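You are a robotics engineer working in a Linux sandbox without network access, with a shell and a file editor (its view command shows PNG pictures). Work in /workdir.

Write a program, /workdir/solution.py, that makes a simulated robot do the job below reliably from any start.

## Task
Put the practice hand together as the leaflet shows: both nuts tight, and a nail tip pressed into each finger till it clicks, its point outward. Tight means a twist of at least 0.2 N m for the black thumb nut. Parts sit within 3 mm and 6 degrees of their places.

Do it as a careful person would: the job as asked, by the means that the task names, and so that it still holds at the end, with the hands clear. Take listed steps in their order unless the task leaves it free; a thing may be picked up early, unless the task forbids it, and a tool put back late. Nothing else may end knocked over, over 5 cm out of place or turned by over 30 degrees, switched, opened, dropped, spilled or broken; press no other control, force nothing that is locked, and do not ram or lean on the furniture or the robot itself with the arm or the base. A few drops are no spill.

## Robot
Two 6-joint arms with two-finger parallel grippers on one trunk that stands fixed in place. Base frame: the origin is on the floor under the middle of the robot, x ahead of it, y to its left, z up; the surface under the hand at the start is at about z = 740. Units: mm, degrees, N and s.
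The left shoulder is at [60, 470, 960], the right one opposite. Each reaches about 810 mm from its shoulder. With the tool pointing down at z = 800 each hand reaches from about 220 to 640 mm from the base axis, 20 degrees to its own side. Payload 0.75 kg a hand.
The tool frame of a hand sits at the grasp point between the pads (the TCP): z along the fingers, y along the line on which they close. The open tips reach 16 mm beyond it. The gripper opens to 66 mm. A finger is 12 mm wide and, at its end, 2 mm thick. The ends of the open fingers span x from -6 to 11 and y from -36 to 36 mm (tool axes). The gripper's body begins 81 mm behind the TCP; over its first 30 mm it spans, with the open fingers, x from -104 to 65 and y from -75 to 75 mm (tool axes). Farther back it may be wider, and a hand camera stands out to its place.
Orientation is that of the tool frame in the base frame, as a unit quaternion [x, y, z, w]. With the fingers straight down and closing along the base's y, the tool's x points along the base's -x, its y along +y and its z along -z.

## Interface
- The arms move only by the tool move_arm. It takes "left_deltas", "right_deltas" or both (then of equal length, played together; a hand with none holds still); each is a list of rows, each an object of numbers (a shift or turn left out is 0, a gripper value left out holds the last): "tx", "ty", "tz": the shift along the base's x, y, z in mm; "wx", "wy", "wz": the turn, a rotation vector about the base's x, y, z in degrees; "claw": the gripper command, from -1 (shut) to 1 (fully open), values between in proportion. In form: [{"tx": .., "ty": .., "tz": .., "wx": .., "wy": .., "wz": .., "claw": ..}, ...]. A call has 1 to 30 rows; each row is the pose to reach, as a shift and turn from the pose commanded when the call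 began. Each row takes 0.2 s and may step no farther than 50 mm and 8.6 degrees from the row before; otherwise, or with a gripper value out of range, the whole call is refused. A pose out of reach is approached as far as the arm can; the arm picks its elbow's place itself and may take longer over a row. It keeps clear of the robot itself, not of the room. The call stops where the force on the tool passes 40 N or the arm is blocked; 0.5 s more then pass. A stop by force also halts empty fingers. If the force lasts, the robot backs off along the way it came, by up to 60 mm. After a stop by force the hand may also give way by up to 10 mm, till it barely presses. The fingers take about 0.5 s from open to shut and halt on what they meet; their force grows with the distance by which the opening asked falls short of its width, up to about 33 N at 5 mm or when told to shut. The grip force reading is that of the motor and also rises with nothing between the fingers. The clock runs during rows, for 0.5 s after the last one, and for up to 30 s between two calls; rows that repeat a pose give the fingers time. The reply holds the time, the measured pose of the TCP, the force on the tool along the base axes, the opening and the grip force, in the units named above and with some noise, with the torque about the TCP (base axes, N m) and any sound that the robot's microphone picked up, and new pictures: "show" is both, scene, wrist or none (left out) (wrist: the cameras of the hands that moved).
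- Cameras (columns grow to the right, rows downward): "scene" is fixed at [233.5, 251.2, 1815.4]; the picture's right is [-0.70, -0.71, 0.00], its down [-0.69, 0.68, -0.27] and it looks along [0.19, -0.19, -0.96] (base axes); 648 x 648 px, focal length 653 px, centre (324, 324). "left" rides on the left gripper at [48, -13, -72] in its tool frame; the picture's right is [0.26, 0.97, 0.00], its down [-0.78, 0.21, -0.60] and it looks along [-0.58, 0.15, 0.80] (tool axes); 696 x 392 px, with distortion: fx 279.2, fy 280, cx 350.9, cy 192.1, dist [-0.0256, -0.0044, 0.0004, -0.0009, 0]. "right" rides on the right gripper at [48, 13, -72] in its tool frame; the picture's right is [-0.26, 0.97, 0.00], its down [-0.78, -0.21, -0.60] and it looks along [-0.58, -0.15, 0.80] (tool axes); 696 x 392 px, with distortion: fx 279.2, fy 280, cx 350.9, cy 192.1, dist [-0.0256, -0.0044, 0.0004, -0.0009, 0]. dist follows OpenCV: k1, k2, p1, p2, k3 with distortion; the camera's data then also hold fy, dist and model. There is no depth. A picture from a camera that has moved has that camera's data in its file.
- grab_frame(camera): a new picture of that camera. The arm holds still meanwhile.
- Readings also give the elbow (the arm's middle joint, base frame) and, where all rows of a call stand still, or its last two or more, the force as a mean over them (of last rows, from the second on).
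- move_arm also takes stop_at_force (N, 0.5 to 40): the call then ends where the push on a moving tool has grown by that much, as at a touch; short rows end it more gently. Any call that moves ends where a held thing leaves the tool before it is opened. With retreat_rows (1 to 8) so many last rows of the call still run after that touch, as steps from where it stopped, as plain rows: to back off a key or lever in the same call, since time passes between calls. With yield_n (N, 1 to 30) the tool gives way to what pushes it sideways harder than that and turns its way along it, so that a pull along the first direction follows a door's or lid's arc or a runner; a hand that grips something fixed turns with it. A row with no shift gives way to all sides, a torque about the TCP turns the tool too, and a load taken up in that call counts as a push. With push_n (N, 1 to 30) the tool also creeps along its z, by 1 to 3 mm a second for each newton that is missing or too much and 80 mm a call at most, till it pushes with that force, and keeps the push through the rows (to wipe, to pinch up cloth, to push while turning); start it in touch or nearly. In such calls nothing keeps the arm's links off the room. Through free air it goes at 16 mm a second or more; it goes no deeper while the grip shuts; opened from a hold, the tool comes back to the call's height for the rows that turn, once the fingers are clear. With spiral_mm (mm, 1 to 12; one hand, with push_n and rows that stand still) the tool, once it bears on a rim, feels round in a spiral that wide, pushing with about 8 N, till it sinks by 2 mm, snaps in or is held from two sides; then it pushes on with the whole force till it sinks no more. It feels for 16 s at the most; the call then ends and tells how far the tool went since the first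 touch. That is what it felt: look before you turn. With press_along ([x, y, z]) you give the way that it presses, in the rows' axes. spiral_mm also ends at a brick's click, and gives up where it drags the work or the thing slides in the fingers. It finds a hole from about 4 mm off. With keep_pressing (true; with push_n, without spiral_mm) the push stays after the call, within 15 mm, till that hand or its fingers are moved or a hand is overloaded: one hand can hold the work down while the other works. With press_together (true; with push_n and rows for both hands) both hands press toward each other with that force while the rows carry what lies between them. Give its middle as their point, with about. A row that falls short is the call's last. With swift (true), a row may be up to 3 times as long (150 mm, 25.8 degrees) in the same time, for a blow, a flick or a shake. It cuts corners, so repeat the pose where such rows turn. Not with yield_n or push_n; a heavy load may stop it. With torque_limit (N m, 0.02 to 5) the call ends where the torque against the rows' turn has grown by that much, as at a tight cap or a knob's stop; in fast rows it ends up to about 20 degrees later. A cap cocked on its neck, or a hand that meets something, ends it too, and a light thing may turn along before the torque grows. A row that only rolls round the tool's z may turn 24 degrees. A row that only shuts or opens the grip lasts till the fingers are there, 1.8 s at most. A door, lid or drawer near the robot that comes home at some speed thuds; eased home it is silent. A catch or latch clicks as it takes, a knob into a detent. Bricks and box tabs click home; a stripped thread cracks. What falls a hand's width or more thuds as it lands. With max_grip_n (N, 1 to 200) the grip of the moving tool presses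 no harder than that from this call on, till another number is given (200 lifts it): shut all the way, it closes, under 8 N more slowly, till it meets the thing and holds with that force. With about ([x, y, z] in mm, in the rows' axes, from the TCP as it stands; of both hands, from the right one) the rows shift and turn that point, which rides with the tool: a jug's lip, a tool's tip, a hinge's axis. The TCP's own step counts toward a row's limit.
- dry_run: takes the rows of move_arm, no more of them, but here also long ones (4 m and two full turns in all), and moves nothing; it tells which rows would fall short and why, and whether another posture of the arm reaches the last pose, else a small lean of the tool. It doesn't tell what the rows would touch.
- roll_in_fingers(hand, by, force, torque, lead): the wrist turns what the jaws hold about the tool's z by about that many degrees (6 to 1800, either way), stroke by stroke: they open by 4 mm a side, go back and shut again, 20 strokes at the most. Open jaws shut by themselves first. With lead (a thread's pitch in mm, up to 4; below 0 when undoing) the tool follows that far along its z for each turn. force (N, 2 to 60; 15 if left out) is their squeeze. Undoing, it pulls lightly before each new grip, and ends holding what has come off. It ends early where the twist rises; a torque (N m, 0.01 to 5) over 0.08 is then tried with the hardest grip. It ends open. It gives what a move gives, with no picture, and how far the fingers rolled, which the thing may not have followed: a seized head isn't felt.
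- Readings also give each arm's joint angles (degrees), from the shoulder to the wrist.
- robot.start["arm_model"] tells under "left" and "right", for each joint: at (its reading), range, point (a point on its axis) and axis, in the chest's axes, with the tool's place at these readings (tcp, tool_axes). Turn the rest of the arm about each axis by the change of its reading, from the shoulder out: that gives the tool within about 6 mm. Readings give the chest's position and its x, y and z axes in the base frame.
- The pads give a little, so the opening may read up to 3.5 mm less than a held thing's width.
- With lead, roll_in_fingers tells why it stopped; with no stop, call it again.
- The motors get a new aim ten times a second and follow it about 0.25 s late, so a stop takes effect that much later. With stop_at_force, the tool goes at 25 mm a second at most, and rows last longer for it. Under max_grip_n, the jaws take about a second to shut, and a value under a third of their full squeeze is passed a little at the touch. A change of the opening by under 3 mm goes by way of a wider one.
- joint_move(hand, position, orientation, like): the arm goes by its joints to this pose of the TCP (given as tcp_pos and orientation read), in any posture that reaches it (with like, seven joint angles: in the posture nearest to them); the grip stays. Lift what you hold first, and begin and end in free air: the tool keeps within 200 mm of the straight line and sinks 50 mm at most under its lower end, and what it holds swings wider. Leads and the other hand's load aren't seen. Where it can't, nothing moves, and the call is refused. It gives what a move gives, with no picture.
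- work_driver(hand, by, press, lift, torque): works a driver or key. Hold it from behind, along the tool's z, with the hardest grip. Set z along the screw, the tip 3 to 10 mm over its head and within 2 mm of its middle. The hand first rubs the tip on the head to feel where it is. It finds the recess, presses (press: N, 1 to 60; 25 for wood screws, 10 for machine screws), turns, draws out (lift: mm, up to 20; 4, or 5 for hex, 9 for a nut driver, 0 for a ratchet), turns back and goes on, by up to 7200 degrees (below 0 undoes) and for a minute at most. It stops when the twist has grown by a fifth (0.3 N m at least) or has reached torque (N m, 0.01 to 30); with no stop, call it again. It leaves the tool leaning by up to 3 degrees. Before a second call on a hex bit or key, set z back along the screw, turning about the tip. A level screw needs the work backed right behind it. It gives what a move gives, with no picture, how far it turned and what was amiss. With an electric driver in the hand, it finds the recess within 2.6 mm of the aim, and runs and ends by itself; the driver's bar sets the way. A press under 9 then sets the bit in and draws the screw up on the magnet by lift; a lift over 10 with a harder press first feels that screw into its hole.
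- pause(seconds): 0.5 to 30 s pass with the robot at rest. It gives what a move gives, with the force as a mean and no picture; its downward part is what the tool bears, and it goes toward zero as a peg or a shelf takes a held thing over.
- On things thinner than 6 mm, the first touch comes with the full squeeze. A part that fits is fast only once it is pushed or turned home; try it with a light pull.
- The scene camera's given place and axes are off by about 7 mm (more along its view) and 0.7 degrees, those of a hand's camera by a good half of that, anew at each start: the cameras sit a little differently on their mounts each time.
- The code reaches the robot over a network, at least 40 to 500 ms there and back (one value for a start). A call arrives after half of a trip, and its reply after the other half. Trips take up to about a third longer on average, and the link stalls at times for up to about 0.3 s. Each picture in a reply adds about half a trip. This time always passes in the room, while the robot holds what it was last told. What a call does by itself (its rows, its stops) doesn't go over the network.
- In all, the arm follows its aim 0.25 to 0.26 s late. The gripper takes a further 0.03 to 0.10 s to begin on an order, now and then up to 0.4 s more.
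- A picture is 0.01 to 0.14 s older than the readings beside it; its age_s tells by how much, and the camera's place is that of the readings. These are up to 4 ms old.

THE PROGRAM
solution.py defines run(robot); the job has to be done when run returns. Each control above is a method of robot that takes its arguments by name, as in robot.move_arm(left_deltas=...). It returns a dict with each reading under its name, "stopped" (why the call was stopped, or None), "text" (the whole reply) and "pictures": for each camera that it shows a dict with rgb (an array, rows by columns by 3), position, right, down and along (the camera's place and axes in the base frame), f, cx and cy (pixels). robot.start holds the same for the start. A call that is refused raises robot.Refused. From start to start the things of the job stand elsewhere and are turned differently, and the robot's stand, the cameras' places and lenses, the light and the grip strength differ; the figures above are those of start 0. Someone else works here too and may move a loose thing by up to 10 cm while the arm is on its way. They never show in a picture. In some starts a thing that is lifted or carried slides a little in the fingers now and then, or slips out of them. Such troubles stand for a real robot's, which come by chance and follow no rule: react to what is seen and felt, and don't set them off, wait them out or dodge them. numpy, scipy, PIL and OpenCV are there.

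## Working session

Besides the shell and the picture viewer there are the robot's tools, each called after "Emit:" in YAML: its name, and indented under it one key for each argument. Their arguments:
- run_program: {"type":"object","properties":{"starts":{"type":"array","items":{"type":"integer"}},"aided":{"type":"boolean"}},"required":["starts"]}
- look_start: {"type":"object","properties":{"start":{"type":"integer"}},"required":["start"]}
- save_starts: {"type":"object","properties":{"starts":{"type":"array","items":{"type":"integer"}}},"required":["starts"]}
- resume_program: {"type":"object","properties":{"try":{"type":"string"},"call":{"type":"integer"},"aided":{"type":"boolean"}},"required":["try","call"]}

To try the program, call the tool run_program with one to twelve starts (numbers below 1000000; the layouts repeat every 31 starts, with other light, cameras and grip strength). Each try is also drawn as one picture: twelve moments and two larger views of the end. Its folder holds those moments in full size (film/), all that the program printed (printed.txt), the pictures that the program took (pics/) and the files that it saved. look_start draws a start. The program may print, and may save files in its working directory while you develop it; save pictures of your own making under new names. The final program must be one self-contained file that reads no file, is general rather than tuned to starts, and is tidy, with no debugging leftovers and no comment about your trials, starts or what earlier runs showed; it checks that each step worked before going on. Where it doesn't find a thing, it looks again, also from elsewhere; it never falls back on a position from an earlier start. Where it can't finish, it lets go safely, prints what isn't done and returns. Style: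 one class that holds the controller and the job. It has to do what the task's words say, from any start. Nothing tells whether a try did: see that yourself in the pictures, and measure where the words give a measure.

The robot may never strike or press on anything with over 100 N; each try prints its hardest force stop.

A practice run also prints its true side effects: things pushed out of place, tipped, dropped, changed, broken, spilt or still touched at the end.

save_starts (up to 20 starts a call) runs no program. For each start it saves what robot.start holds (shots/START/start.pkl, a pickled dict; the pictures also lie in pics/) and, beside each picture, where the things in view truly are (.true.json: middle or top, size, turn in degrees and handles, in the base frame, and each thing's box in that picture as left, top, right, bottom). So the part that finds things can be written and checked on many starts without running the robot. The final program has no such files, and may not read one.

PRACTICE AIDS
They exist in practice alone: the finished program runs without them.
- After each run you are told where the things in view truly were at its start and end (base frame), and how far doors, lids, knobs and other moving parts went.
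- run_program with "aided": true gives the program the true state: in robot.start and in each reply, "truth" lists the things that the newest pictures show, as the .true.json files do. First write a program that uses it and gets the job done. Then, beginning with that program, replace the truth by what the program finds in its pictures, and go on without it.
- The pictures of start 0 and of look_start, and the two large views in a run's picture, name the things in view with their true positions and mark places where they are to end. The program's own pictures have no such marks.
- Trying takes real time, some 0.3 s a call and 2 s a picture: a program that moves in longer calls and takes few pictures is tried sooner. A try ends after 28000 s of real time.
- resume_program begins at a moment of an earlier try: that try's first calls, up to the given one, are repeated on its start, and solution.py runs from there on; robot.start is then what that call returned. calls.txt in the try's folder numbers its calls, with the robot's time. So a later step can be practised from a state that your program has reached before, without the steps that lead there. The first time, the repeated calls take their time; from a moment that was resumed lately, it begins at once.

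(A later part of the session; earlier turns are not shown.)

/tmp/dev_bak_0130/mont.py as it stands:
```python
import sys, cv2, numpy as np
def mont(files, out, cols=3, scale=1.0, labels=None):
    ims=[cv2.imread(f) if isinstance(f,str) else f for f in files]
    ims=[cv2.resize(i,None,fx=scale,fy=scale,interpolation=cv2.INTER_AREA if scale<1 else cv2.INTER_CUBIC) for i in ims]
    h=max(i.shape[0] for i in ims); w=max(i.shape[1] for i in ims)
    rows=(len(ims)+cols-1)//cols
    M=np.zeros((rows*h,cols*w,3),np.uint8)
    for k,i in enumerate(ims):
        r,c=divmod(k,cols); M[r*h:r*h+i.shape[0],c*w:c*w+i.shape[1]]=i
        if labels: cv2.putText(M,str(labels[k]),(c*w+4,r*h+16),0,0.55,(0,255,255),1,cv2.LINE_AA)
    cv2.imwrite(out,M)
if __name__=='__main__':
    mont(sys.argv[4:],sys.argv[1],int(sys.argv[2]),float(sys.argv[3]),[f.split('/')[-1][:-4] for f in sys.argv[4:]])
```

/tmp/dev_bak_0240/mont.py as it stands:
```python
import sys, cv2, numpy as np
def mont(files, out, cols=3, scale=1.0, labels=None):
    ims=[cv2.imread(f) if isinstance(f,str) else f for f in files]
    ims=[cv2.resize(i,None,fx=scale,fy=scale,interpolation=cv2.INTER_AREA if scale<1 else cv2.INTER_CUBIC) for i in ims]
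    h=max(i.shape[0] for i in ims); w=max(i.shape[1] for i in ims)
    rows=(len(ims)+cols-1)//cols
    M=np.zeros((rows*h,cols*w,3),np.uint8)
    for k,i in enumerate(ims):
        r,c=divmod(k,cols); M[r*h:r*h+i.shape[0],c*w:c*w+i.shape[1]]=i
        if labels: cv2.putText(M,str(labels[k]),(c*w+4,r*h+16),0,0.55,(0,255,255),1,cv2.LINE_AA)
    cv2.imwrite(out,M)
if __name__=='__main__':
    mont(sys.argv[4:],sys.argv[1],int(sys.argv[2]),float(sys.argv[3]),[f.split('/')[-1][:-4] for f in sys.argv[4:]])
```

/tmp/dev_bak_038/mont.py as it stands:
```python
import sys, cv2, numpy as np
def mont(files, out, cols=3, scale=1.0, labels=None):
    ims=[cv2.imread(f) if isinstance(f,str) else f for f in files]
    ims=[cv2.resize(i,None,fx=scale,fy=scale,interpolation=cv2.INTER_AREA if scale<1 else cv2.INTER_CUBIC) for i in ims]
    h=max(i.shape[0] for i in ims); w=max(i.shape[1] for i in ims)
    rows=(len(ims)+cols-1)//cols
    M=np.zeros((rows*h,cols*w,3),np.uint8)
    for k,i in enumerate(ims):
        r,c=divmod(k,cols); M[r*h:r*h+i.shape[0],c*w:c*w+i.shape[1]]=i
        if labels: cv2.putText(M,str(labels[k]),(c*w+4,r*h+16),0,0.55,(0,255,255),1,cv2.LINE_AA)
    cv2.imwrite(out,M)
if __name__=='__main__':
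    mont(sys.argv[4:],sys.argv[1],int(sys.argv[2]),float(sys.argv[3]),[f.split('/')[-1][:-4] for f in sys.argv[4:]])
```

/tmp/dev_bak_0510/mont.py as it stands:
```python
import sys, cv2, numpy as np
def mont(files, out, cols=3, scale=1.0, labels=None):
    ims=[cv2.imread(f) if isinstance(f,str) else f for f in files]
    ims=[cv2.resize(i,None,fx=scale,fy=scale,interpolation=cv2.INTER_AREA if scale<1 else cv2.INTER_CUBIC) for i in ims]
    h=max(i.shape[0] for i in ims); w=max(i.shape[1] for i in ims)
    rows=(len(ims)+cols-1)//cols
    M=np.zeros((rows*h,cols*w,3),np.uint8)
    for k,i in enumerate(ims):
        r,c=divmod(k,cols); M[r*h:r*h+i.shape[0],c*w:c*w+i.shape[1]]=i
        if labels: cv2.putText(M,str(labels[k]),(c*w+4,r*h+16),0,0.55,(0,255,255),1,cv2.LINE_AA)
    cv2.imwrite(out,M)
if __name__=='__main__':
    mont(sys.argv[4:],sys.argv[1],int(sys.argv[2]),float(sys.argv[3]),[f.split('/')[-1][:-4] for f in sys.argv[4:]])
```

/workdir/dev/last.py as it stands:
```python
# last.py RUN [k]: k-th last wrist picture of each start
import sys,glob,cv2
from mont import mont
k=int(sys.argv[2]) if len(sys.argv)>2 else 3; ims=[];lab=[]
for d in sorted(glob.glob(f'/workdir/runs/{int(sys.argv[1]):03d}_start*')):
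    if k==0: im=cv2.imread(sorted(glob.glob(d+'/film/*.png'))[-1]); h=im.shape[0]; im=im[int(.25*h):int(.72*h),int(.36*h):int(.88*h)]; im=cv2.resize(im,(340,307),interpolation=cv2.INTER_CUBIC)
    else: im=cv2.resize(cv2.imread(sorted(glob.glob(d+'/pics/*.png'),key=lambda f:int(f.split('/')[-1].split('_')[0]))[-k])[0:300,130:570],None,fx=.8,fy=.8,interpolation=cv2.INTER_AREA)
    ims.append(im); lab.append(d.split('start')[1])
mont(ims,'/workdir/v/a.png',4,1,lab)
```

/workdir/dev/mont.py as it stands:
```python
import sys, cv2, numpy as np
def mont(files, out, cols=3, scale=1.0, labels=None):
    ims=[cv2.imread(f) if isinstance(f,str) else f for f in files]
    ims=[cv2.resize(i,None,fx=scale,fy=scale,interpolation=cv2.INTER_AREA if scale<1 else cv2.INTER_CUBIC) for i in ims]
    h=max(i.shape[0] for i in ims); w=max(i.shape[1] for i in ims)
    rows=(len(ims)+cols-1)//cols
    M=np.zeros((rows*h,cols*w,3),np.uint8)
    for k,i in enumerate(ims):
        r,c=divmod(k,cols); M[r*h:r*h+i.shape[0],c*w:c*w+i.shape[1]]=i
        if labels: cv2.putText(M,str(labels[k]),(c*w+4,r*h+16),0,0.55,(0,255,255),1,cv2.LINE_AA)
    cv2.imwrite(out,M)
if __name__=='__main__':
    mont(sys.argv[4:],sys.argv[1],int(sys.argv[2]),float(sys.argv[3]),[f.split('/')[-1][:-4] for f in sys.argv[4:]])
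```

Emit:
run_program:
  starts: [372,373,374,375,376,378,379,380,381,382,387,391]

```text
start 372: the program ran to its end; ended at 1898 s after 870 calls; force stops 0; side effects: none; picture: runs/039_start372/film.png
truly, at the start (base frame, mm): hand rest middle [461.0, 25.0, 784.0], turned -90.0 degrees; round riser middle [294.0, 133.0, 749.0], turned -126.0 degrees; round riser middle [286.0, -86.0, 749.0], turned 83.0 degrees; finger bolster middle [320.0, 371.0, 760.0], turned 64.0 degrees; palm shell middle [517.0, 205.0, 755.0], turned -90.0 degrees; practice thumb middle [553.0, -327.0, 755.0], turned -65.0 degrees; medium practice finger middle [578.0, -139.0, 755.0], turned 74.0 degrees; long practice finger middle [334.0, -429.0, 749.0], turned 116.0 degrees; medium practice finger middle [498.0, -90.0, 755.0], turned 93.0 degrees; short practice finger middle [583.0, -422.0, 749.0], turned -153.0 degrees; domed hand shell middle [547.0, 370.0, 753.0], turned -133.0 degrees; black thumb nut middle [616.0, -235.0, 747.0], turned 127.0 degrees; black thumb nut middle [561.0, -264.0, 752.0], turned 22.0 degrees; red nail tip middle [408.0, -130.0, 757.0], turned -90.0 degrees; red nail tip middle [408.0, -180.0, 757.0], turned -90.0 degrees; red nail tip middle [408.0, -230.0, 757.0], turned -90.0 degrees
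truly, at the end (base frame, mm): hand rest middle [354.0, 33.0, 784.0], turned -6.0 degrees; finger bolster middle [355.0, -49.0, 772.0], turned 174.0 degrees; palm shell middle [368.0, 77.0, 785.0], turned -7.0 degrees; practice thumb middle [306.0, 57.0, 795.0], turned -56.0 degrees; medium practice finger middle [371.0, -20.0, 795.0], turned -1.0 degrees; long practice finger middle [341.0, -22.0, 795.0], turned -12.0 degrees; medium practice finger middle [315.0, -12.0, 795.0], turned -21.0 degrees; short practice finger middle [400.0, -15.0, 795.0], turned 12.0 degrees; domed hand shell middle [369.0, 77.0, 801.0], turned -6.0 degrees; black thumb nut middle [367.0, 58.0, 815.0], turned -172.0 degrees; black thumb nut middle [374.0, 124.0, 815.0], turned 77.0 degrees; red nail tip middle [407.0, -48.0, 797.0], turned 13.0 degrees; red nail tip middle [277.0, 38.0, 796.0], turned -58.0 degrees; red nail tip middle [371.0, -60.0, 796.0], turned -1.0 degrees; red nail tip middle [301.0, -49.0, 797.0], turned -21.0 degrees; red nail tip middle [332.0, -67.0, 796.0], turned -12.0 degrees
Setback at 721 s: the thumb is not where it was
The rear nut has been twisted with 0.43 N m.
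The front nut has been twisted with 0.56 N m.
The practice hand is put together.

start 373: the program ran to its end; ended at 1607 s after 815 calls; force stops 0; side effects: none; picture: runs/039_start373/film.png
truly, at the start (base frame, mm): hand rest middle [461.0, 25.0, 784.0], turned -90.0 degrees; round riser middle [283.0, 150.0, 749.0], turned -149.0 degrees; round riser middle [283.0, 284.0, 749.0], turned 110.0 degrees; finger bolster middle [421.0, 246.0, 760.0], turned 96.0 degrees; palm shell middle [538.0, 247.0, 755.0], turned 91.0 degrees; practice thumb middle [491.0, -247.0, 755.0], turned 73.0 degrees; medium practice finger middle [555.0, -111.0, 755.0], turned 60.0 degrees; long practice finger middle [556.0, -359.0, 755.0], turned -16.0 degrees; medium practice finger middle [621.0, -231.0, 749.0], turned -8.0 degrees; short practice finger middle [513.0, -184.0, 755.0], turned 63.0 degrees; domed hand shell middle [504.0, 420.0, 752.0], turned -134.0 degrees; black thumb nut middle [483.0, -99.0, 752.0], turned -98.0 degrees; black thumb nut middle [284.0, -126.0, 746.0], turned -131.0 degrees; red nail tip middle [408.0, -130.0, 757.0], turned -90.0 degrees; red nail tip middle [408.0, -180.0, 757.0], turned -90.0 degrees; red nail tip middle [408.0, -230.0, 757.0], turned -90.0 degrees
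truly, at the end (base frame, mm): hand rest middle [383.0, 35.0, 784.0], turned -16.0 degrees; finger bolster middle [371.0, -48.0, 772.0], turned 164.0 degrees; palm shell middle [405.0, 76.0, 785.0], turned -17.0 degrees; practice thumb middle [341.0, 67.0, 795.0], turned -65.0 degrees; medium practice finger middle [392.0, -20.0, 795.0], turned -11.0 degrees; long practice finger middle [363.0, -17.0, 795.0], turned -20.0 degrees; medium practice finger middle [338.0, -3.0, 795.0], turned -30.0 degrees; short practice finger middle [421.0, -20.0, 795.0], turned 2.0 degrees; domed hand shell middle [405.0, 77.0, 801.0], turned -16.0 degrees; black thumb nut middle [400.0, 58.0, 815.0], turned -119.0 degrees; black thumb nut middle [418.0, 121.0, 815.0], turned -137.0 degrees; red nail tip middle [422.0, -54.0, 796.0], turned 1.0 degrees; red nail tip middle [347.0, -60.0, 796.0], turned -21.0 degrees; red nail tip middle [318.0, -37.0, 796.0], turned -32.0 degrees; red nail tip middle [384.0, -58.0, 797.0], turned -12.0 degrees; red nail tip middle [309.0, 52.0, 796.0], turned -66.0 degrees
The rear nut has been twisted with 0.48 N m.
The front nut has been twisted with 0.48 N m.
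Setback at 1363 s: the nail is not properly in the jaws
The practice hand is put together.

start 374: the program ran to its end; ended at 1328 s after 744 calls; force stops 0; side effects: none; picture: runs/039_start374/film.png
truly, at the start (base frame, mm): hand rest middle [461.0, 25.0, 784.0], turned -90.0 degrees; round riser middle [457.0, -156.0, 755.0], turned 101.0 degrees; round riser middle [377.0, 230.0, 755.0], turned 44.0 degrees; finger bolster middle [395.0, 349.0, 760.0], turned -79.0 degrees; palm shell middle [548.0, 201.0, 755.0], turned -90.0 degrees; practice thumb middle [288.0, -73.0, 753.0], turned 132.0 degrees; medium practice finger middle [535.0, -389.0, 753.0], turned -131.0 degrees; long practice finger middle [436.0, -451.0, 749.0], turned -157.0 degrees; medium practice finger middle [503.0, -267.0, 755.0], turned 45.0 degrees; short practice finger middle [324.0, -368.0, 755.0], turned -179.0 degrees; domed hand shell middle [563.0, 386.0, 753.0], turned 34.0 degrees; black thumb nut middle [536.0, -97.0, 752.0], turned 139.0 degrees; black thumb nut middle [337.0, -243.0, 752.0], turned -166.0 degrees; red nail tip middle [408.0, -130.0, 757.0], turned -90.0 degrees; red nail tip middle [408.0, -180.0, 757.0], turned -90.0 degrees; red nail tip middle [408.0, -230.0, 757.0], turned -90.0 degrees
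truly, at the end (base frame, mm): hand rest middle [376.0, 60.0, 784.0], turned -21.0 degrees; finger bolster middle [355.0, -20.0, 772.0], turned 159.0 degrees; palm shell middle [401.0, 99.0, 785.0], turned -22.0 degrees; practice thumb middle [336.0, 96.0, 795.0], turned -71.0 degrees; medium practice finger middle [379.0, 5.0, 795.0], turned -15.0 degrees; long practice finger middle [350.0, 10.0, 795.0], turned -25.0 degrees; medium practice finger middle [327.0, 27.0, 795.0], turned -34.0 degrees; short practice finger middle [407.0, 2.0, 795.0], turned -5.0 degrees; domed hand shell middle [401.0, 100.0, 801.0], turned -21.0 degrees; black thumb nut middle [395.0, 82.0, 815.0], turned 52.0 degrees; black thumb nut middle [419.0, 143.0, 815.0], turned -67.0 degrees; red nail tip middle [303.0, 85.0, 798.0], turned -72.0 degrees; red nail tip middle [404.0, -31.0, 797.0], turned -6.0 degrees; red nail tip middle [331.0, -32.0, 796.0], turned -26.0 degrees; red nail tip middle [369.0, -33.0, 797.0], turned -15.0 degrees; red nail tip middle [305.0, -6.0, 796.0], turned -35.0 degrees
Setback at 394 s: the bolster has shifted in the jaws
The rear nut has been twisted with 0.45 N m.
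The front nut has been twisted with 0.55 N m.
The practice hand is put together.

start 375: the program ran to its end; ended at 1781 s after 961 calls; force stops 1, the hardest at 40 N; side effects: none; picture: runs/039_start375/film.png
truly, at the start (base frame, mm): hand rest middle [471.0, 40.0, 784.0], turned -90.0 degrees; round riser middle [297.0, 370.0, 749.0], turned 129.0 degrees; round riser middle [310.0, 244.0, 753.0], turned 142.0 degrees; finger bolster middle [409.0, 417.0, 760.0], turned -84.0 degrees; palm shell middle [526.0, 221.0, 755.0], turned -90.0 degrees; practice thumb middle [313.0, -102.0, 754.0], turned -65.0 degrees; medium practice finger middle [596.0, -99.0, 755.0], turned 73.0 degrees; long practice finger middle [606.0, -349.0, 755.0], turned 177.0 degrees; medium practice finger middle [323.0, -358.0, 755.0], turned -39.0 degrees; short practice finger middle [564.0, -218.0, 755.0], turned -146.0 degrees; domed hand shell middle [522.0, 408.0, 753.0], turned -165.0 degrees; black thumb nut middle [402.0, -447.0, 746.0], turned -58.0 degrees; black thumb nut middle [319.0, -38.0, 752.0], turned -131.0 degrees; red nail tip middle [419.0, -115.0, 757.0], turned -90.0 degrees; red nail tip middle [419.0, -165.0, 757.0], turned -90.0 degrees; red nail tip middle [420.0, -215.0, 757.0], turned -90.0 degrees
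truly, at the end (base frame, mm): hand rest middle [394.0, 73.0, 784.0], turned -14.0 degrees; finger bolster middle [384.0, -9.0, 772.0], turned 166.0 degrees; palm shell middle [415.0, 115.0, 785.0], turned -15.0 degrees; practice thumb middle [349.0, 104.0, 795.0], turned -66.0 degrees; medium practice finger middle [404.0, 19.0, 795.0], turned -10.0 degrees; long practice finger middle [375.0, 20.0, 795.0], turned -19.0 degrees; medium practice finger middle [350.0, 34.0, 795.0], turned -28.0 degrees; short practice finger middle [434.0, 19.0, 795.0], turned 3.0 degrees; domed hand shell middle [414.0, 115.0, 801.0], turned -15.0 degrees; black thumb nut middle [411.0, 97.0, 815.0], turned 141.0 degrees; black thumb nut middle [427.0, 161.0, 815.0], turned -66.0 degrees; red nail tip middle [435.0, -13.0, 797.0], turned 2.0 degrees; red nail tip middle [398.0, -20.0, 797.0], turned -7.0 degrees; red nail tip middle [319.0, 90.0, 798.0], turned -66.0 degrees; red nail tip middle [359.0, -23.0, 796.0], turned -20.0 degrees; red nail tip middle [332.0, -2.0, 796.0], turned -28.0 degrees
The rear nut has been twisted with 0.52 N m.
The rear nut has been twisted with 0.52 N m.
The front nut has been twisted with 0.47 N m.
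Setback at 1397 s: the nail is not properly in the jaws
Setback at 1425 s: stopped in row 1 (right hand): the force on the tool passed its limit at 40 N (the readings are from after the stop); the commanded pose is now the measured one
Setback at 1438 s: the nail is not properly in the jaws
Setback at 1507 s: the nail is not properly in the jaws
The practice hand is put together.

start 376: the program ran to its end; ended at 1512 s after 813 calls; force stops 0; side effects: none; picture: runs/039_start376/film.png
truly, at the start (base frame, mm): hand rest middle [477.0, 42.0, 784.0], turned -93.0 degrees; round riser middle [444.0, 218.0, 755.0], turned -102.0 degrees; round riser middle [270.0, 116.0, 749.0], turned -67.0 degrees; finger bolster middle [370.0, 362.0, 760.0], turned -125.0 degrees; palm shell middle [542.0, 219.0, 755.0], turned -93.0 degrees; practice thumb middle [324.0, -151.0, 755.0], turned -2.0 degrees; medium practice finger middle [552.0, -113.0, 755.0], turned -71.0 degrees; long practice finger middle [454.0, -361.0, 753.0], turned 98.0 degrees; medium practice finger middle [339.0, -249.0, 755.0], turned 50.0 degrees; short practice finger middle [322.0, -379.0, 749.0], turned -104.0 degrees; domed hand shell middle [489.0, 404.0, 753.0], turned 178.0 degrees; black thumb nut middle [593.0, -327.0, 752.0], turned 57.0 degrees; black thumb nut middle [490.0, -269.0, 752.0], turned 4.0 degrees; red nail tip middle [418.0, -111.0, 757.0], turned -93.0 degrees; red nail tip middle [415.0, -160.0, 757.0], turned -93.0 degrees; red nail tip middle [413.0, -210.0, 757.0], turned -93.0 degrees
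truly, at the end (base frame, mm): hand rest middle [399.0, 60.0, 784.0], turned -11.0 degrees; finger bolster middle [393.0, -21.0, 772.0], turned -11.0 degrees; palm shell middle [417.0, 104.0, 785.0], turned -12.0 degrees; practice thumb middle [353.0, 89.0, 795.0], turned -61.0 degrees; medium practice finger middle [411.0, 6.0, 795.0], turned -6.0 degrees; long practice finger middle [384.0, 6.0, 795.0], turned -14.0 degrees; medium practice finger middle [357.0, 20.0, 795.0], turned -25.0 degrees; short practice finger middle [440.0, 8.0, 795.0], turned 6.0 degrees; domed hand shell middle [418.0, 104.0, 801.0], turned -11.0 degrees; black thumb nut middle [414.0, 85.0, 815.0], turned -20.0 degrees; black thumb nut middle [426.0, 150.0, 815.0], turned 137.0 degrees; red nail tip middle [443.0, -25.0, 796.0], turned 6.0 degrees; red nail tip middle [323.0, 73.0, 798.0], turned -62.0 degrees; red nail tip middle [373.0, -38.0, 796.0], turned -14.0 degrees; red nail tip middle [407.0, -33.0, 796.0], turned -6.0 degrees; red nail tip middle [340.0, -16.0, 796.0], turned -25.0 degrees
Setback at 643 s: the long finger slipped out of the jaws
The rear nut has been twisted with 0.55 N m.
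The front nut has been twisted with 0.54 N m.
The practice hand is put together.

start 378: the program ran to its end; ended at 699 s after 259 calls; force stops 0; side effects: none; picture: runs/039_start378/film.png
truly, at the start (base frame, mm): hand rest middle [461.0, 25.0, 784.0], turned -90.0 degrees; round riser middle [340.0, 155.0, 755.0], turned 59.0 degrees; round riser middle [319.0, 211.0, 755.0], turned -169.0 degrees; finger bolster middle [335.0, 403.0, 760.0], turned -50.0 degrees; palm shell middle [517.0, 205.0, 755.0], turned -90.0 degrees; practice thumb middle [587.0, -241.0, 755.0], turned 3.0 degrees; medium practice finger middle [522.0, -130.0, 755.0], turned -90.0 degrees; medium practice finger middle [450.0, -93.0, 755.0], turned 95.0 degrees; short practice finger middle [279.0, -238.0, 749.0], turned 154.0 degrees; domed hand shell middle [512.0, 420.0, 752.0], turned -111.0 degrees; black thumb nut middle [345.0, -353.0, 752.0], turned -42.0 degrees; black thumb nut middle [342.0, -122.0, 752.0], turned 129.0 degrees; red nail tip middle [408.0, -130.0, 757.0], turned -90.0 degrees; red nail tip middle [408.0, -180.0, 757.0], turned -90.0 degrees; red nail tip middle [408.0, -230.0, 757.0], turned -90.0 degrees; red nail tip middle [408.0, -280.0, 757.0], turned -90.0 degrees
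truly, at the end (base frame, mm): hand rest middle [340.0, 43.0, 784.0], turned -45.0 degrees; round riser middle [382.0, 268.0, 755.0], turned 69.0 degrees; round riser middle [319.0, 211.0, 755.0], turned -169.0 degrees; finger bolster middle [335.0, 403.0, 760.0], turned -50.0 degrees; palm shell middle [517.0, 205.0, 755.0], turned -90.0 degrees; practice thumb middle [587.0, -241.0, 755.0], turned 3.0 degrees; medium practice finger middle [522.0, -130.0, 755.0], turned -90.0 degrees; long practice finger middle [469.0, -439.0, 749.0], turned -144.0 degrees; medium practice finger middle [354.0, -481.0, 749.0], turned 90.0 degrees; short practice finger middle [279.0, -238.0, 749.0], turned 154.0 degrees; domed hand shell middle [511.0, 420.0, 752.0], turned -111.0 degrees; black thumb nut middle [345.0, -353.0, 752.0], turned -42.0 degrees; black thumb nut middle [342.0, -123.0, 752.0], turned 134.0 degrees; red nail tip middle [408.0, -130.0, 757.0], turned -90.0 degrees; red nail tip middle [408.0, -180.0, 757.0], turned -90.0 degrees; red nail tip middle [408.0, -230.0, 757.0], turned -90.0 degrees
Setback at 278 s: the rest is not where it was
Setback at 311 s: the rest is not where it was
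Setback at 343 s: the rest is not where it was
Setback at 376 s: the rest is not where it was
Setback at 414 s: the rest is not where it was
Setback at 447 s: the rest is not where it was
Setback at 480 s: the rest is not where it was
Setback at 515 s: the rest is not where it was
Setback at 551 s: the rest is not where it was
Setback at 586 s: the rest is not where it was
Setback at 620 s: the rest is not where it was
Setback at 656 s: the rest is not where it was
Setback at 691 s: the rest is not where it was
Not done: bring the rest within reach, fit the rear riser, fit the front riser, fit the bolster, fit the palm shell, fit the thumb, fit the index finger, fit the middle finger, fit the ring finger, fit the little finger, fit the domed shell, fit the rear nut, tighten the rear nut, fit the front nut, tighten the front nut, fit the nail of the thumb, fit the nail of the index finger, fit the nail of the middle finger, fit the nail of the ring finger, fit the nail of the little finger, true up the thumb, true up the index finger, true up the middle finger, true up the ring finger, true up the little finger.

start 379: the program ran to its end; ended at 1479 s after 735 calls; force stops 0; side effects: none; picture: runs/039_start379/film.png
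truly, at the start (base frame, mm): hand rest middle [424.0, 37.0, 784.0], turned 83.0 degrees; round riser middle [370.0, 244.0, 755.0], turned 20.0 degrees; round riser middle [430.0, 304.0, 755.0], turned 171.0 degrees; finger bolster middle [344.0, 377.0, 760.0], turned -9.0 degrees; palm shell middle [566.0, 215.0, 755.0], turned 84.0 degrees; practice thumb middle [419.0, -467.0, 749.0], turned 128.0 degrees; medium practice finger middle [576.0, -444.0, 749.0], turned 148.0 degrees; long practice finger middle [325.0, -244.0, 755.0], turned -121.0 degrees; medium practice finger middle [334.0, -326.0, 755.0], turned -116.0 degrees; short practice finger middle [593.0, -128.0, 755.0], turned -156.0 degrees; domed hand shell middle [561.0, 384.0, 753.0], turned -98.0 degrees; black thumb nut middle [571.0, -282.0, 752.0], turned -151.0 degrees; black thumb nut middle [644.0, -214.0, 746.0], turned -45.0 degrees; red nail tip middle [408.0, -130.0, 757.0], turned -90.0 degrees; red nail tip middle [408.0, -180.0, 757.0], turned -90.0 degrees; red nail tip middle [408.0, -230.0, 757.0], turned -90.0 degrees
truly, at the end (base frame, mm): hand rest middle [364.0, 26.0, 784.0], turned -1.0 degrees; finger bolster middle [372.0, -56.0, 772.0], turned 179.0 degrees; palm shell middle [374.0, 72.0, 785.0], turned -2.0 degrees; practice thumb middle [314.0, 45.0, 795.0], turned -50.0 degrees; medium practice finger middle [388.0, -24.0, 795.0], turned 6.0 degrees; long practice finger middle [358.0, -30.0, 795.0], turned -5.0 degrees; medium practice finger middle [331.0, -22.0, 795.0], turned -13.0 degrees; short practice finger middle [414.0, -18.0, 795.0], turned 17.0 degrees; domed hand shell middle [374.0, 72.0, 801.0], turned -1.0 degrees; black thumb nut middle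 [375.0, 118.0, 815.0], turned -83.0 degrees; black thumb nut middle [374.0, 52.0, 815.0], turned -105.0 degrees; red nail tip middle [322.0, -61.0, 797.0], turned -16.0 degrees; red nail tip middle [392.0, -64.0, 796.0], turned 6.0 degrees; red nail tip middle [354.0, -76.0, 796.0], turned -5.0 degrees; red nail tip middle [423.0, -50.0, 796.0], turned 15.0 degrees; red nail tip middle [288.0, 23.0, 796.0], turned -50.0 degrees
The rear nut has been twisted with 0.50 N m.
The front nut has been twisted with 0.51 N m.
The practice hand is put together.

start 380: the program ran to its end; ended at 1479 s after 816 calls; force stops 0; side effects: none; picture: runs/039_start380/film.png
truly, at the start (base frame, mm): hand rest middle [482.0, 73.0, 784.0], turned 77.0 degrees; round riser middle [496.0, 405.0, 755.0], turned -86.0 degrees; round riser middle [272.0, 286.0, 749.0], turned -88.0 degrees; finger bolster middle [325.0, 390.0, 759.0], turned 43.0 degrees; palm shell middle [538.0, 243.0, 755.0], turned -92.0 degrees; practice thumb middle [331.0, -424.0, 749.0], turned 20.0 degrees; medium practice finger middle [602.0, -213.0, 755.0], turned -15.0 degrees; long practice finger middle [556.0, -322.0, 755.0], turned 81.0 degrees; medium practice finger middle [464.0, -225.0, 755.0], turned -172.0 degrees; short practice finger middle [521.0, -143.0, 755.0], turned -92.0 degrees; domed hand shell middle [602.0, 396.0, 753.0], turned -10.0 degrees; black thumb nut middle [276.0, -229.0, 746.0], turned 96.0 degrees; black thumb nut middle [356.0, -188.0, 752.0], turned -100.0 degrees; red nail tip middle [415.0, -87.0, 757.0], turned -92.0 degrees; red nail tip middle [413.0, -137.0, 757.0], turned -92.0 degrees; red nail tip middle [411.0, -187.0, 757.0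], turned -92.0 degrees
truly, at the end (base frame, mm): hand rest middle [363.0, 79.0, 784.0], turned 2.0 degrees; finger bolster middle [376.0, -3.0, 772.0], turned -178.0 degrees; palm shell middle [371.0, 125.0, 785.0], turned 1.0 degrees; practice thumb middle [313.0, 96.0, 795.0], turned -47.0 degrees; medium practice finger middle [389.0, 30.0, 795.0], turned 8.0 degrees; long practice finger middle [360.0, 23.0, 795.0], turned -2.0 degrees; medium practice finger middle [331.0, 29.0, 795.0], turned -13.0 degrees; short practice finger middle [415.0, 37.0, 795.0], turned 18.0 degrees; domed hand shell middle [372.0, 125.0, 801.0], turned 2.0 degrees; black thumb nut middle [372.0, 106.0, 815.0], turned -111.0 degrees; black thumb nut middle [370.0, 172.0, 815.0], turned 57.0 degrees; red nail tip middle [394.0, -9.0, 797.0], turned 8.0 degrees; red nail tip middle [323.0, -10.0, 796.0], turned -14.0 degrees; red nail tip middle [425.0, 6.0, 796.0], turned 18.0 degrees; red nail tip middle [288.0, 73.0, 797.0], turned -47.0 degrees; red nail tip middle [358.0, -23.0, 796.0], turned -3.0 degrees
The rear nut has been twisted with 0.44 N m.
The front nut has been twisted with 0.47 N m.
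Setback at 1167 s: the nail slipped out of the jaws
Setback at 1315 s: the nail is not properly in the jaws
The practice hand is put together.

start 381: the program ran to its end; ended at 1546 s after 893 calls; force stops 0; side effects: none; picture: runs/039_start381/film.png
truly, at the start (base frame, mm): hand rest middle [461.0, 25.0, 784.0], turned -90.0 degrees; round riser middle [296.0, 178.0, 752.0], turned -112.0 degrees; round riser middle [284.0, 31.0, 749.0], turned 111.0 degrees; finger bolster middle [404.0, 393.0, 760.0], turned 119.0 degrees; palm shell middle [562.0, 192.0, 755.0], turned -72.0 degrees; practice thumb middle [562.0, -115.0, 755.0], turned -108.0 degrees; medium practice finger middle [331.0, -148.0, 755.0], turned 114.0 degrees; long practice finger middle [455.0, -413.0, 749.0], turned -84.0 degrees; medium practice finger middle [321.0, -364.0, 755.0], turned 42.0 degrees; short practice finger middle [616.0, -243.0, 749.0], turned -179.0 degrees; domed hand shell middle [568.0, 397.0, 753.0], turned -62.0 degrees; black thumb nut middle [530.0, -170.0, 752.0], turned 27.0 degrees; black thumb nut middle [341.0, -208.0, 752.0], turned 69.0 degrees; red nail tip middle [408.0, -130.0, 757.0], turned -90.0 degrees; red nail tip middle [408.0, -180.0, 757.0], turned -90.0 degrees; red nail tip middle [408.0, -230.0, 757.0], turned -90.0 degrees
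truly, at the end (base frame, mm): hand rest middle [399.0, 39.0, 784.0], turned -14.0 degrees; round riser middle [430.0, 127.0, 767.0], turned 97.0 degrees; finger bolster middle [388.0, -43.0, 772.0], turned 166.0 degrees; palm shell middle [419.0, 81.0, 785.0], turned -15.0 degrees; practice thumb middle [354.0, 69.0, 795.0], turned -64.0 degrees; medium practice finger middle [410.0, -16.0, 795.0], turned -8.0 degrees; long practice finger middle [381.0, -15.0, 795.0], turned -17.0 degrees; medium practice finger middle [355.0, -1.0, 795.0], turned -27.0 degrees; short practice finger middle [438.0, -15.0, 795.0], turned 4.0 degrees; domed hand shell middle [419.0, 82.0, 801.0], turned -14.0 degrees; black thumb nut middle [415.0, 63.0, 815.0], turned -36.0 degrees; black thumb nut middle [431.0, 127.0, 815.0], turned -167.0 degrees; red nail tip middle [440.0, -48.0, 796.0], turned 5.0 degrees; red nail tip middle [405.0, -55.0, 797.0], turned -8.0 degrees; red nail tip middle [367.0, -58.0, 796.0], turned -18.0 degrees; red nail tip middle [323.0, 54.0, 797.0], turned -64.0 degrees
Setback at 382 s: the bolster has shifted in the jaws
The rear nut has been twisted with 0.47 N m.
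The rear nut has been twisted with 0.46 N m.
The front nut has been twisted with 0.53 N m.
Setback at 1206 s: the nail is not properly in the jaws
Setback at 1308 s: the nail of the middle finger has shifted in the jaws
The practice hand is put together.

start 382: the program ran to its end; ended at 1425 s after 751 calls; force stops 0; side effects: none; picture: runs/039_start382/film.png
truly, at the start (base frame, mm): hand rest middle [507.0, 0.0, 784.0], turned -87.0 degrees; round riser middle [284.0, 195.0, 749.0], turned 45.0 degrees; round riser middle [272.0, 8.0, 749.0], turned 87.0 degrees; finger bolster middle [329.0, 392.0, 760.0], turned 81.0 degrees; palm shell middle [498.0, 219.0, 755.0], turned -116.0 degrees; practice thumb middle [472.0, -355.0, 755.0], turned -137.0 degrees; medium practice finger middle [522.0, -130.0, 755.0], turned -90.0 degrees; long practice finger middle [311.0, -369.0, 755.0], turned 175.0 degrees; medium practice finger middle [612.0, -290.0, 755.0], turned -81.0 degrees; short practice finger middle [603.0, -383.0, 749.0], turned -78.0 degrees; domed hand shell middle [474.0, 381.0, 753.0], turned 180.0 degrees; black thumb nut middle [303.0, -84.0, 750.0], turned -58.0 degrees; black thumb nut middle [462.0, -256.0, 752.0], turned -7.0 degrees; red nail tip middle [408.0, -130.0, 757.0], turned -90.0 degrees; red nail tip middle [408.0, -180.0, 757.0], turned -90.0 degrees; red nail tip middle [408.0, -230.0, 757.0], turned -90.0 degrees
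truly, at the end (base frame, mm): hand rest middle [382.0, 51.0, 784.0], turned -18.0 degrees; finger bolster middle [367.0, -30.0, 772.0], turned -18.0 degrees; palm shell middle [406.0, 92.0, 785.0], turned -19.0 degrees; practice thumb middle [340.0, 85.0, 795.0], turned -69.0 degrees; medium practice finger middle [336.0, 16.0, 795.0], turned -32.0 degrees; long practice finger middle [360.0, 0.0, 795.0], turned -22.0 degrees; medium practice finger middle [388.0, -4.0, 795.0], turned -13.0 degrees; short practice finger middle [417.0, -5.0, 795.0], turned -1.0 degrees; domed hand shell middle [406.0, 92.0, 801.0], turned -18.0 degrees; black thumb nut middle [421.0, 136.0, 815.0], turned -148.0 degrees; black thumb nut middle [400.0, 73.0, 815.0], turned 151.0 degrees; red nail tip middle [417.0, -39.0, 796.0], turned -2.0 degrees; red nail tip middle [379.0, -43.0, 796.0], turned -14.0 degrees; red nail tip middle [343.0, -43.0, 796.0], turned -22.0 degrees; red nail tip middle [309.0, 73.0, 798.0], turned -69.0 degrees; red nail tip middle [315.0, -18.0, 796.0], turned -32.0 degrees
The rear nut has been twisted with 0.49 N m.
The front nut has been twisted with 0.46 N m.
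The practice hand is put together.

start 387: the program ran to its end; ended at 1518 s after 865 calls; force stops 0; side effects: none; picture: runs/039_start387/film.png
truly, at the start (base frame, mm): hand rest middle [511.0, -25.0, 784.0], turned -90.0 degrees; round riser middle [317.0, 10.0, 749.0], turned -146.0 degrees; round riser middle [438.0, 170.0, 755.0], turned -60.0 degrees; finger bolster middle [367.0, 305.0, 760.0], turned 139.0 degrees; palm shell middle [567.0, 155.0, 755.0], turned -90.0 degrees; practice thumb middle [481.0, -488.0, 749.0], turned -23.0 degrees; medium practice finger middle [633.0, -495.0, 749.0], turned -6.0 degrees; long practice finger middle [351.0, -432.0, 750.0], turned 44.0 degrees; medium practice finger middle [332.0, -89.0, 749.0], turned -22.0 degrees; short practice finger middle [371.0, -182.0, 755.0], turned -108.0 degrees; domed hand shell middle [584.0, 330.0, 753.0], turned -22.0 degrees; black thumb nut middle [652.0, -152.0, 752.0], turned -30.0 degrees; black thumb nut middle [547.0, -494.0, 746.0], turned 48.0 degrees; red nail tip middle [458.0, -180.0, 757.0], turned -90.0 degrees; red nail tip middle [458.0, -230.0, 757.0], turned -90.0 degrees; red nail tip middle [458.0, -280.0, 757.0], turned -90.0 degrees
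truly, at the end (base frame, mm): hand rest middle [411.0, 14.0, 784.0], turned -13.0 degrees; finger bolster middle [403.0, -68.0, 772.0], turned -13.0 degrees; palm shell middle [430.0, 57.0, 785.0], turned -14.0 degrees; practice thumb middle [366.0, 44.0, 795.0], turned -62.0 degrees; medium practice finger middle [422.0, -39.0, 795.0], turned -8.0 degrees; long practice finger middle [394.0, -39.0, 795.0], turned -16.0 degrees; medium practice finger middle [368.0, -26.0, 795.0], turned -26.0 degrees; short practice finger middle [451.0, -39.0, 795.0], turned 5.0 degrees; domed hand shell middle [431.0, 56.0, 801.0], turned -13.0 degrees; black thumb nut middle [441.0, 102.0, 815.0], turned 1.0 degrees; black thumb nut middle [426.0, 38.0, 815.0], turned -90.0 degrees; red nail tip middle [453.0, -72.0, 797.0], turned 4.0 degrees; red nail tip middle [336.0, 28.0, 797.0], turned -62.0 degrees; red nail tip middle [351.0, -62.0, 796.0], turned -27.0 degrees; red nail tip middle [417.0, -79.0, 796.0], turned -9.0 degrees; red nail tip middle [382.0, -83.0, 796.0], turned -17.0 degrees
The rear nut has been twisted with 0.38 N m.
The front nut has been twisted with 0.56 N m.
The practice hand is put together.

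start 391: the program ran to its end; ended at 1714 s after 1039 calls; force stops 0; side effects: none; picture: runs/039_start391/film.png
truly, at the start (base frame, mm): hand rest middle [561.0, 25.0, 784.0], turned -90.0 degrees; round riser middle [395.0, 235.0, 752.0], turned -25.0 degrees; round riser middle [395.0, 164.0, 752.0], turned 16.0 degrees; finger bolster middle [464.0, 338.0, 760.0], turned -136.0 degrees; palm shell middle [617.0, 205.0, 755.0], turned -90.0 degrees; practice thumb middle [713.0, -274.0, 754.0], turned 94.0 degrees; medium practice finger middle [412.0, -383.0, 749.0], turned -117.0 degrees; long practice finger middle [603.0, -253.0, 755.0], turned -148.0 degrees; medium practice finger middle [521.0, -466.0, 749.0], turned 118.0 degrees; short practice finger middle [445.0, -201.0, 755.0], turned 163.0 degrees; domed hand shell middle [646.0, 435.0, 751.0], turned 23.0 degrees; black thumb nut middle [394.0, -176.0, 746.0], turned 163.0 degrees; black thumb nut middle [418.0, -111.0, 752.0], turned -94.0 degrees; red nail tip middle [508.0, -130.0, 757.0], turned -90.0 degrees; red nail tip middle [508.0, -180.0, 757.0], turned -90.0 degrees; red nail tip middle [508.0, -230.0, 757.0], turned -90.0 degrees
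truly, at the end (base frame, mm): hand rest middle [459.0, 41.0, 784.0], turned -16.0 degrees; finger bolster middle [445.0, -40.0, 772.0], turned -16.0 degrees; palm shell middle [481.0, 83.0, 785.0], turned -17.0 degrees; practice thumb middle [416.0, 74.0, 795.0], turned -67.0 degrees; medium practice finger middle [414.0, 4.0, 795.0], turned -29.0 degrees; long practice finger middle [438.0, -11.0, 795.0], turned -20.0 degrees; medium practice finger middle [468.0, -13.0, 795.0], turned -10.0 degrees; short practice finger middle [495.0, -14.0, 795.0], turned 0.0 degrees; domed hand shell middle [482.0, 83.0, 801.0], turned -16.0 degrees; black thumb nut middle [476.0, 65.0, 815.0], turned 18.0 degrees; black thumb nut middle [495.0, 128.0, 815.0], turned 126.0 degrees; red nail tip middle [461.0, -52.0, 796.0], turned -11.0 degrees; red nail tip middle [495.0, -48.0, 796.0], turned 0.0 degrees; red nail tip middle [423.0, -54.0, 796.0], turned -21.0 degrees; red nail tip middle [395.0, -31.0, 796.0], turned -30.0 degrees; red nail tip middle [385.0, 60.0, 798.0], turned -67.0 degrees
Setback at 246 s: the riser is not where it was
The rear nut has been twisted with 0.49 N m.
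The front nut has been twisted with 0.49 N m.
Setback at 1506 s: the nail is not where it was
The practice hand is put together.
```

```bash
cd /workdir; md5sum solution.py /tmp/final_0645.py; ls runs | tail -15; cat runs/039_start378/printed.txt | head -60; ls runs/039_start378/pics | wc -l
```

```text
0e303814994b8bb704ab2b6974cc2c84  solution.py
0e303814994b8bb704ab2b6974cc2c84  /tmp/final_0645.py
038_start338
038_start339
038_start340
039_start372
039_start373
039_start374
039_start375
039_start376
039_start378
039_start379
039_start380
039_start381
039_start382
039_start387
039_start391
Setback at 278 s: the rest is not where it was
Setback at 311 s: the rest is not where it was
Setback at 343 s: the rest is not where it was
Setback at 376 s: the rest is not where it was
Setback at 414 s: the rest is not where it was
Setback at 447 s: the rest is not where it was
Setback at 480 s: the rest is not where it was
Setback at 515 s: the rest is not where it was
Setback at 551 s: the rest is not where it was
Setback at 586 s: the rest is not where it was
Setback at 620 s: the rest is not where it was
Setback at 656 s: the rest is not where it was
Setback at 691 s: the rest is not where it was
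Not done: bring the rest within reach, fit the rear riser, fit the front riser, fit the bolster, fit the palm shell, fit the thumb, fit the index finger, fit the middle finger, fit the ring finger, fit the little finger, fit the domed shell, fit the rear nut, tighten the rear nut, fit the front nut, tighten the front nut, fit the nail of the thumb, fit the nail of the index finger, fit the nail of the middle finger, fit the nail of the ring finger, fit the nail of the little finger, true up the thumb, true up the index finger, true up the middle finger, true up the ring finger, true up the little finger.
174
```

```bash
cd /workdir; python3 last.py 39 3
```

```text
python3.13: can't open file '/workdir/last.py': [Errno 2] No such file or directory
```

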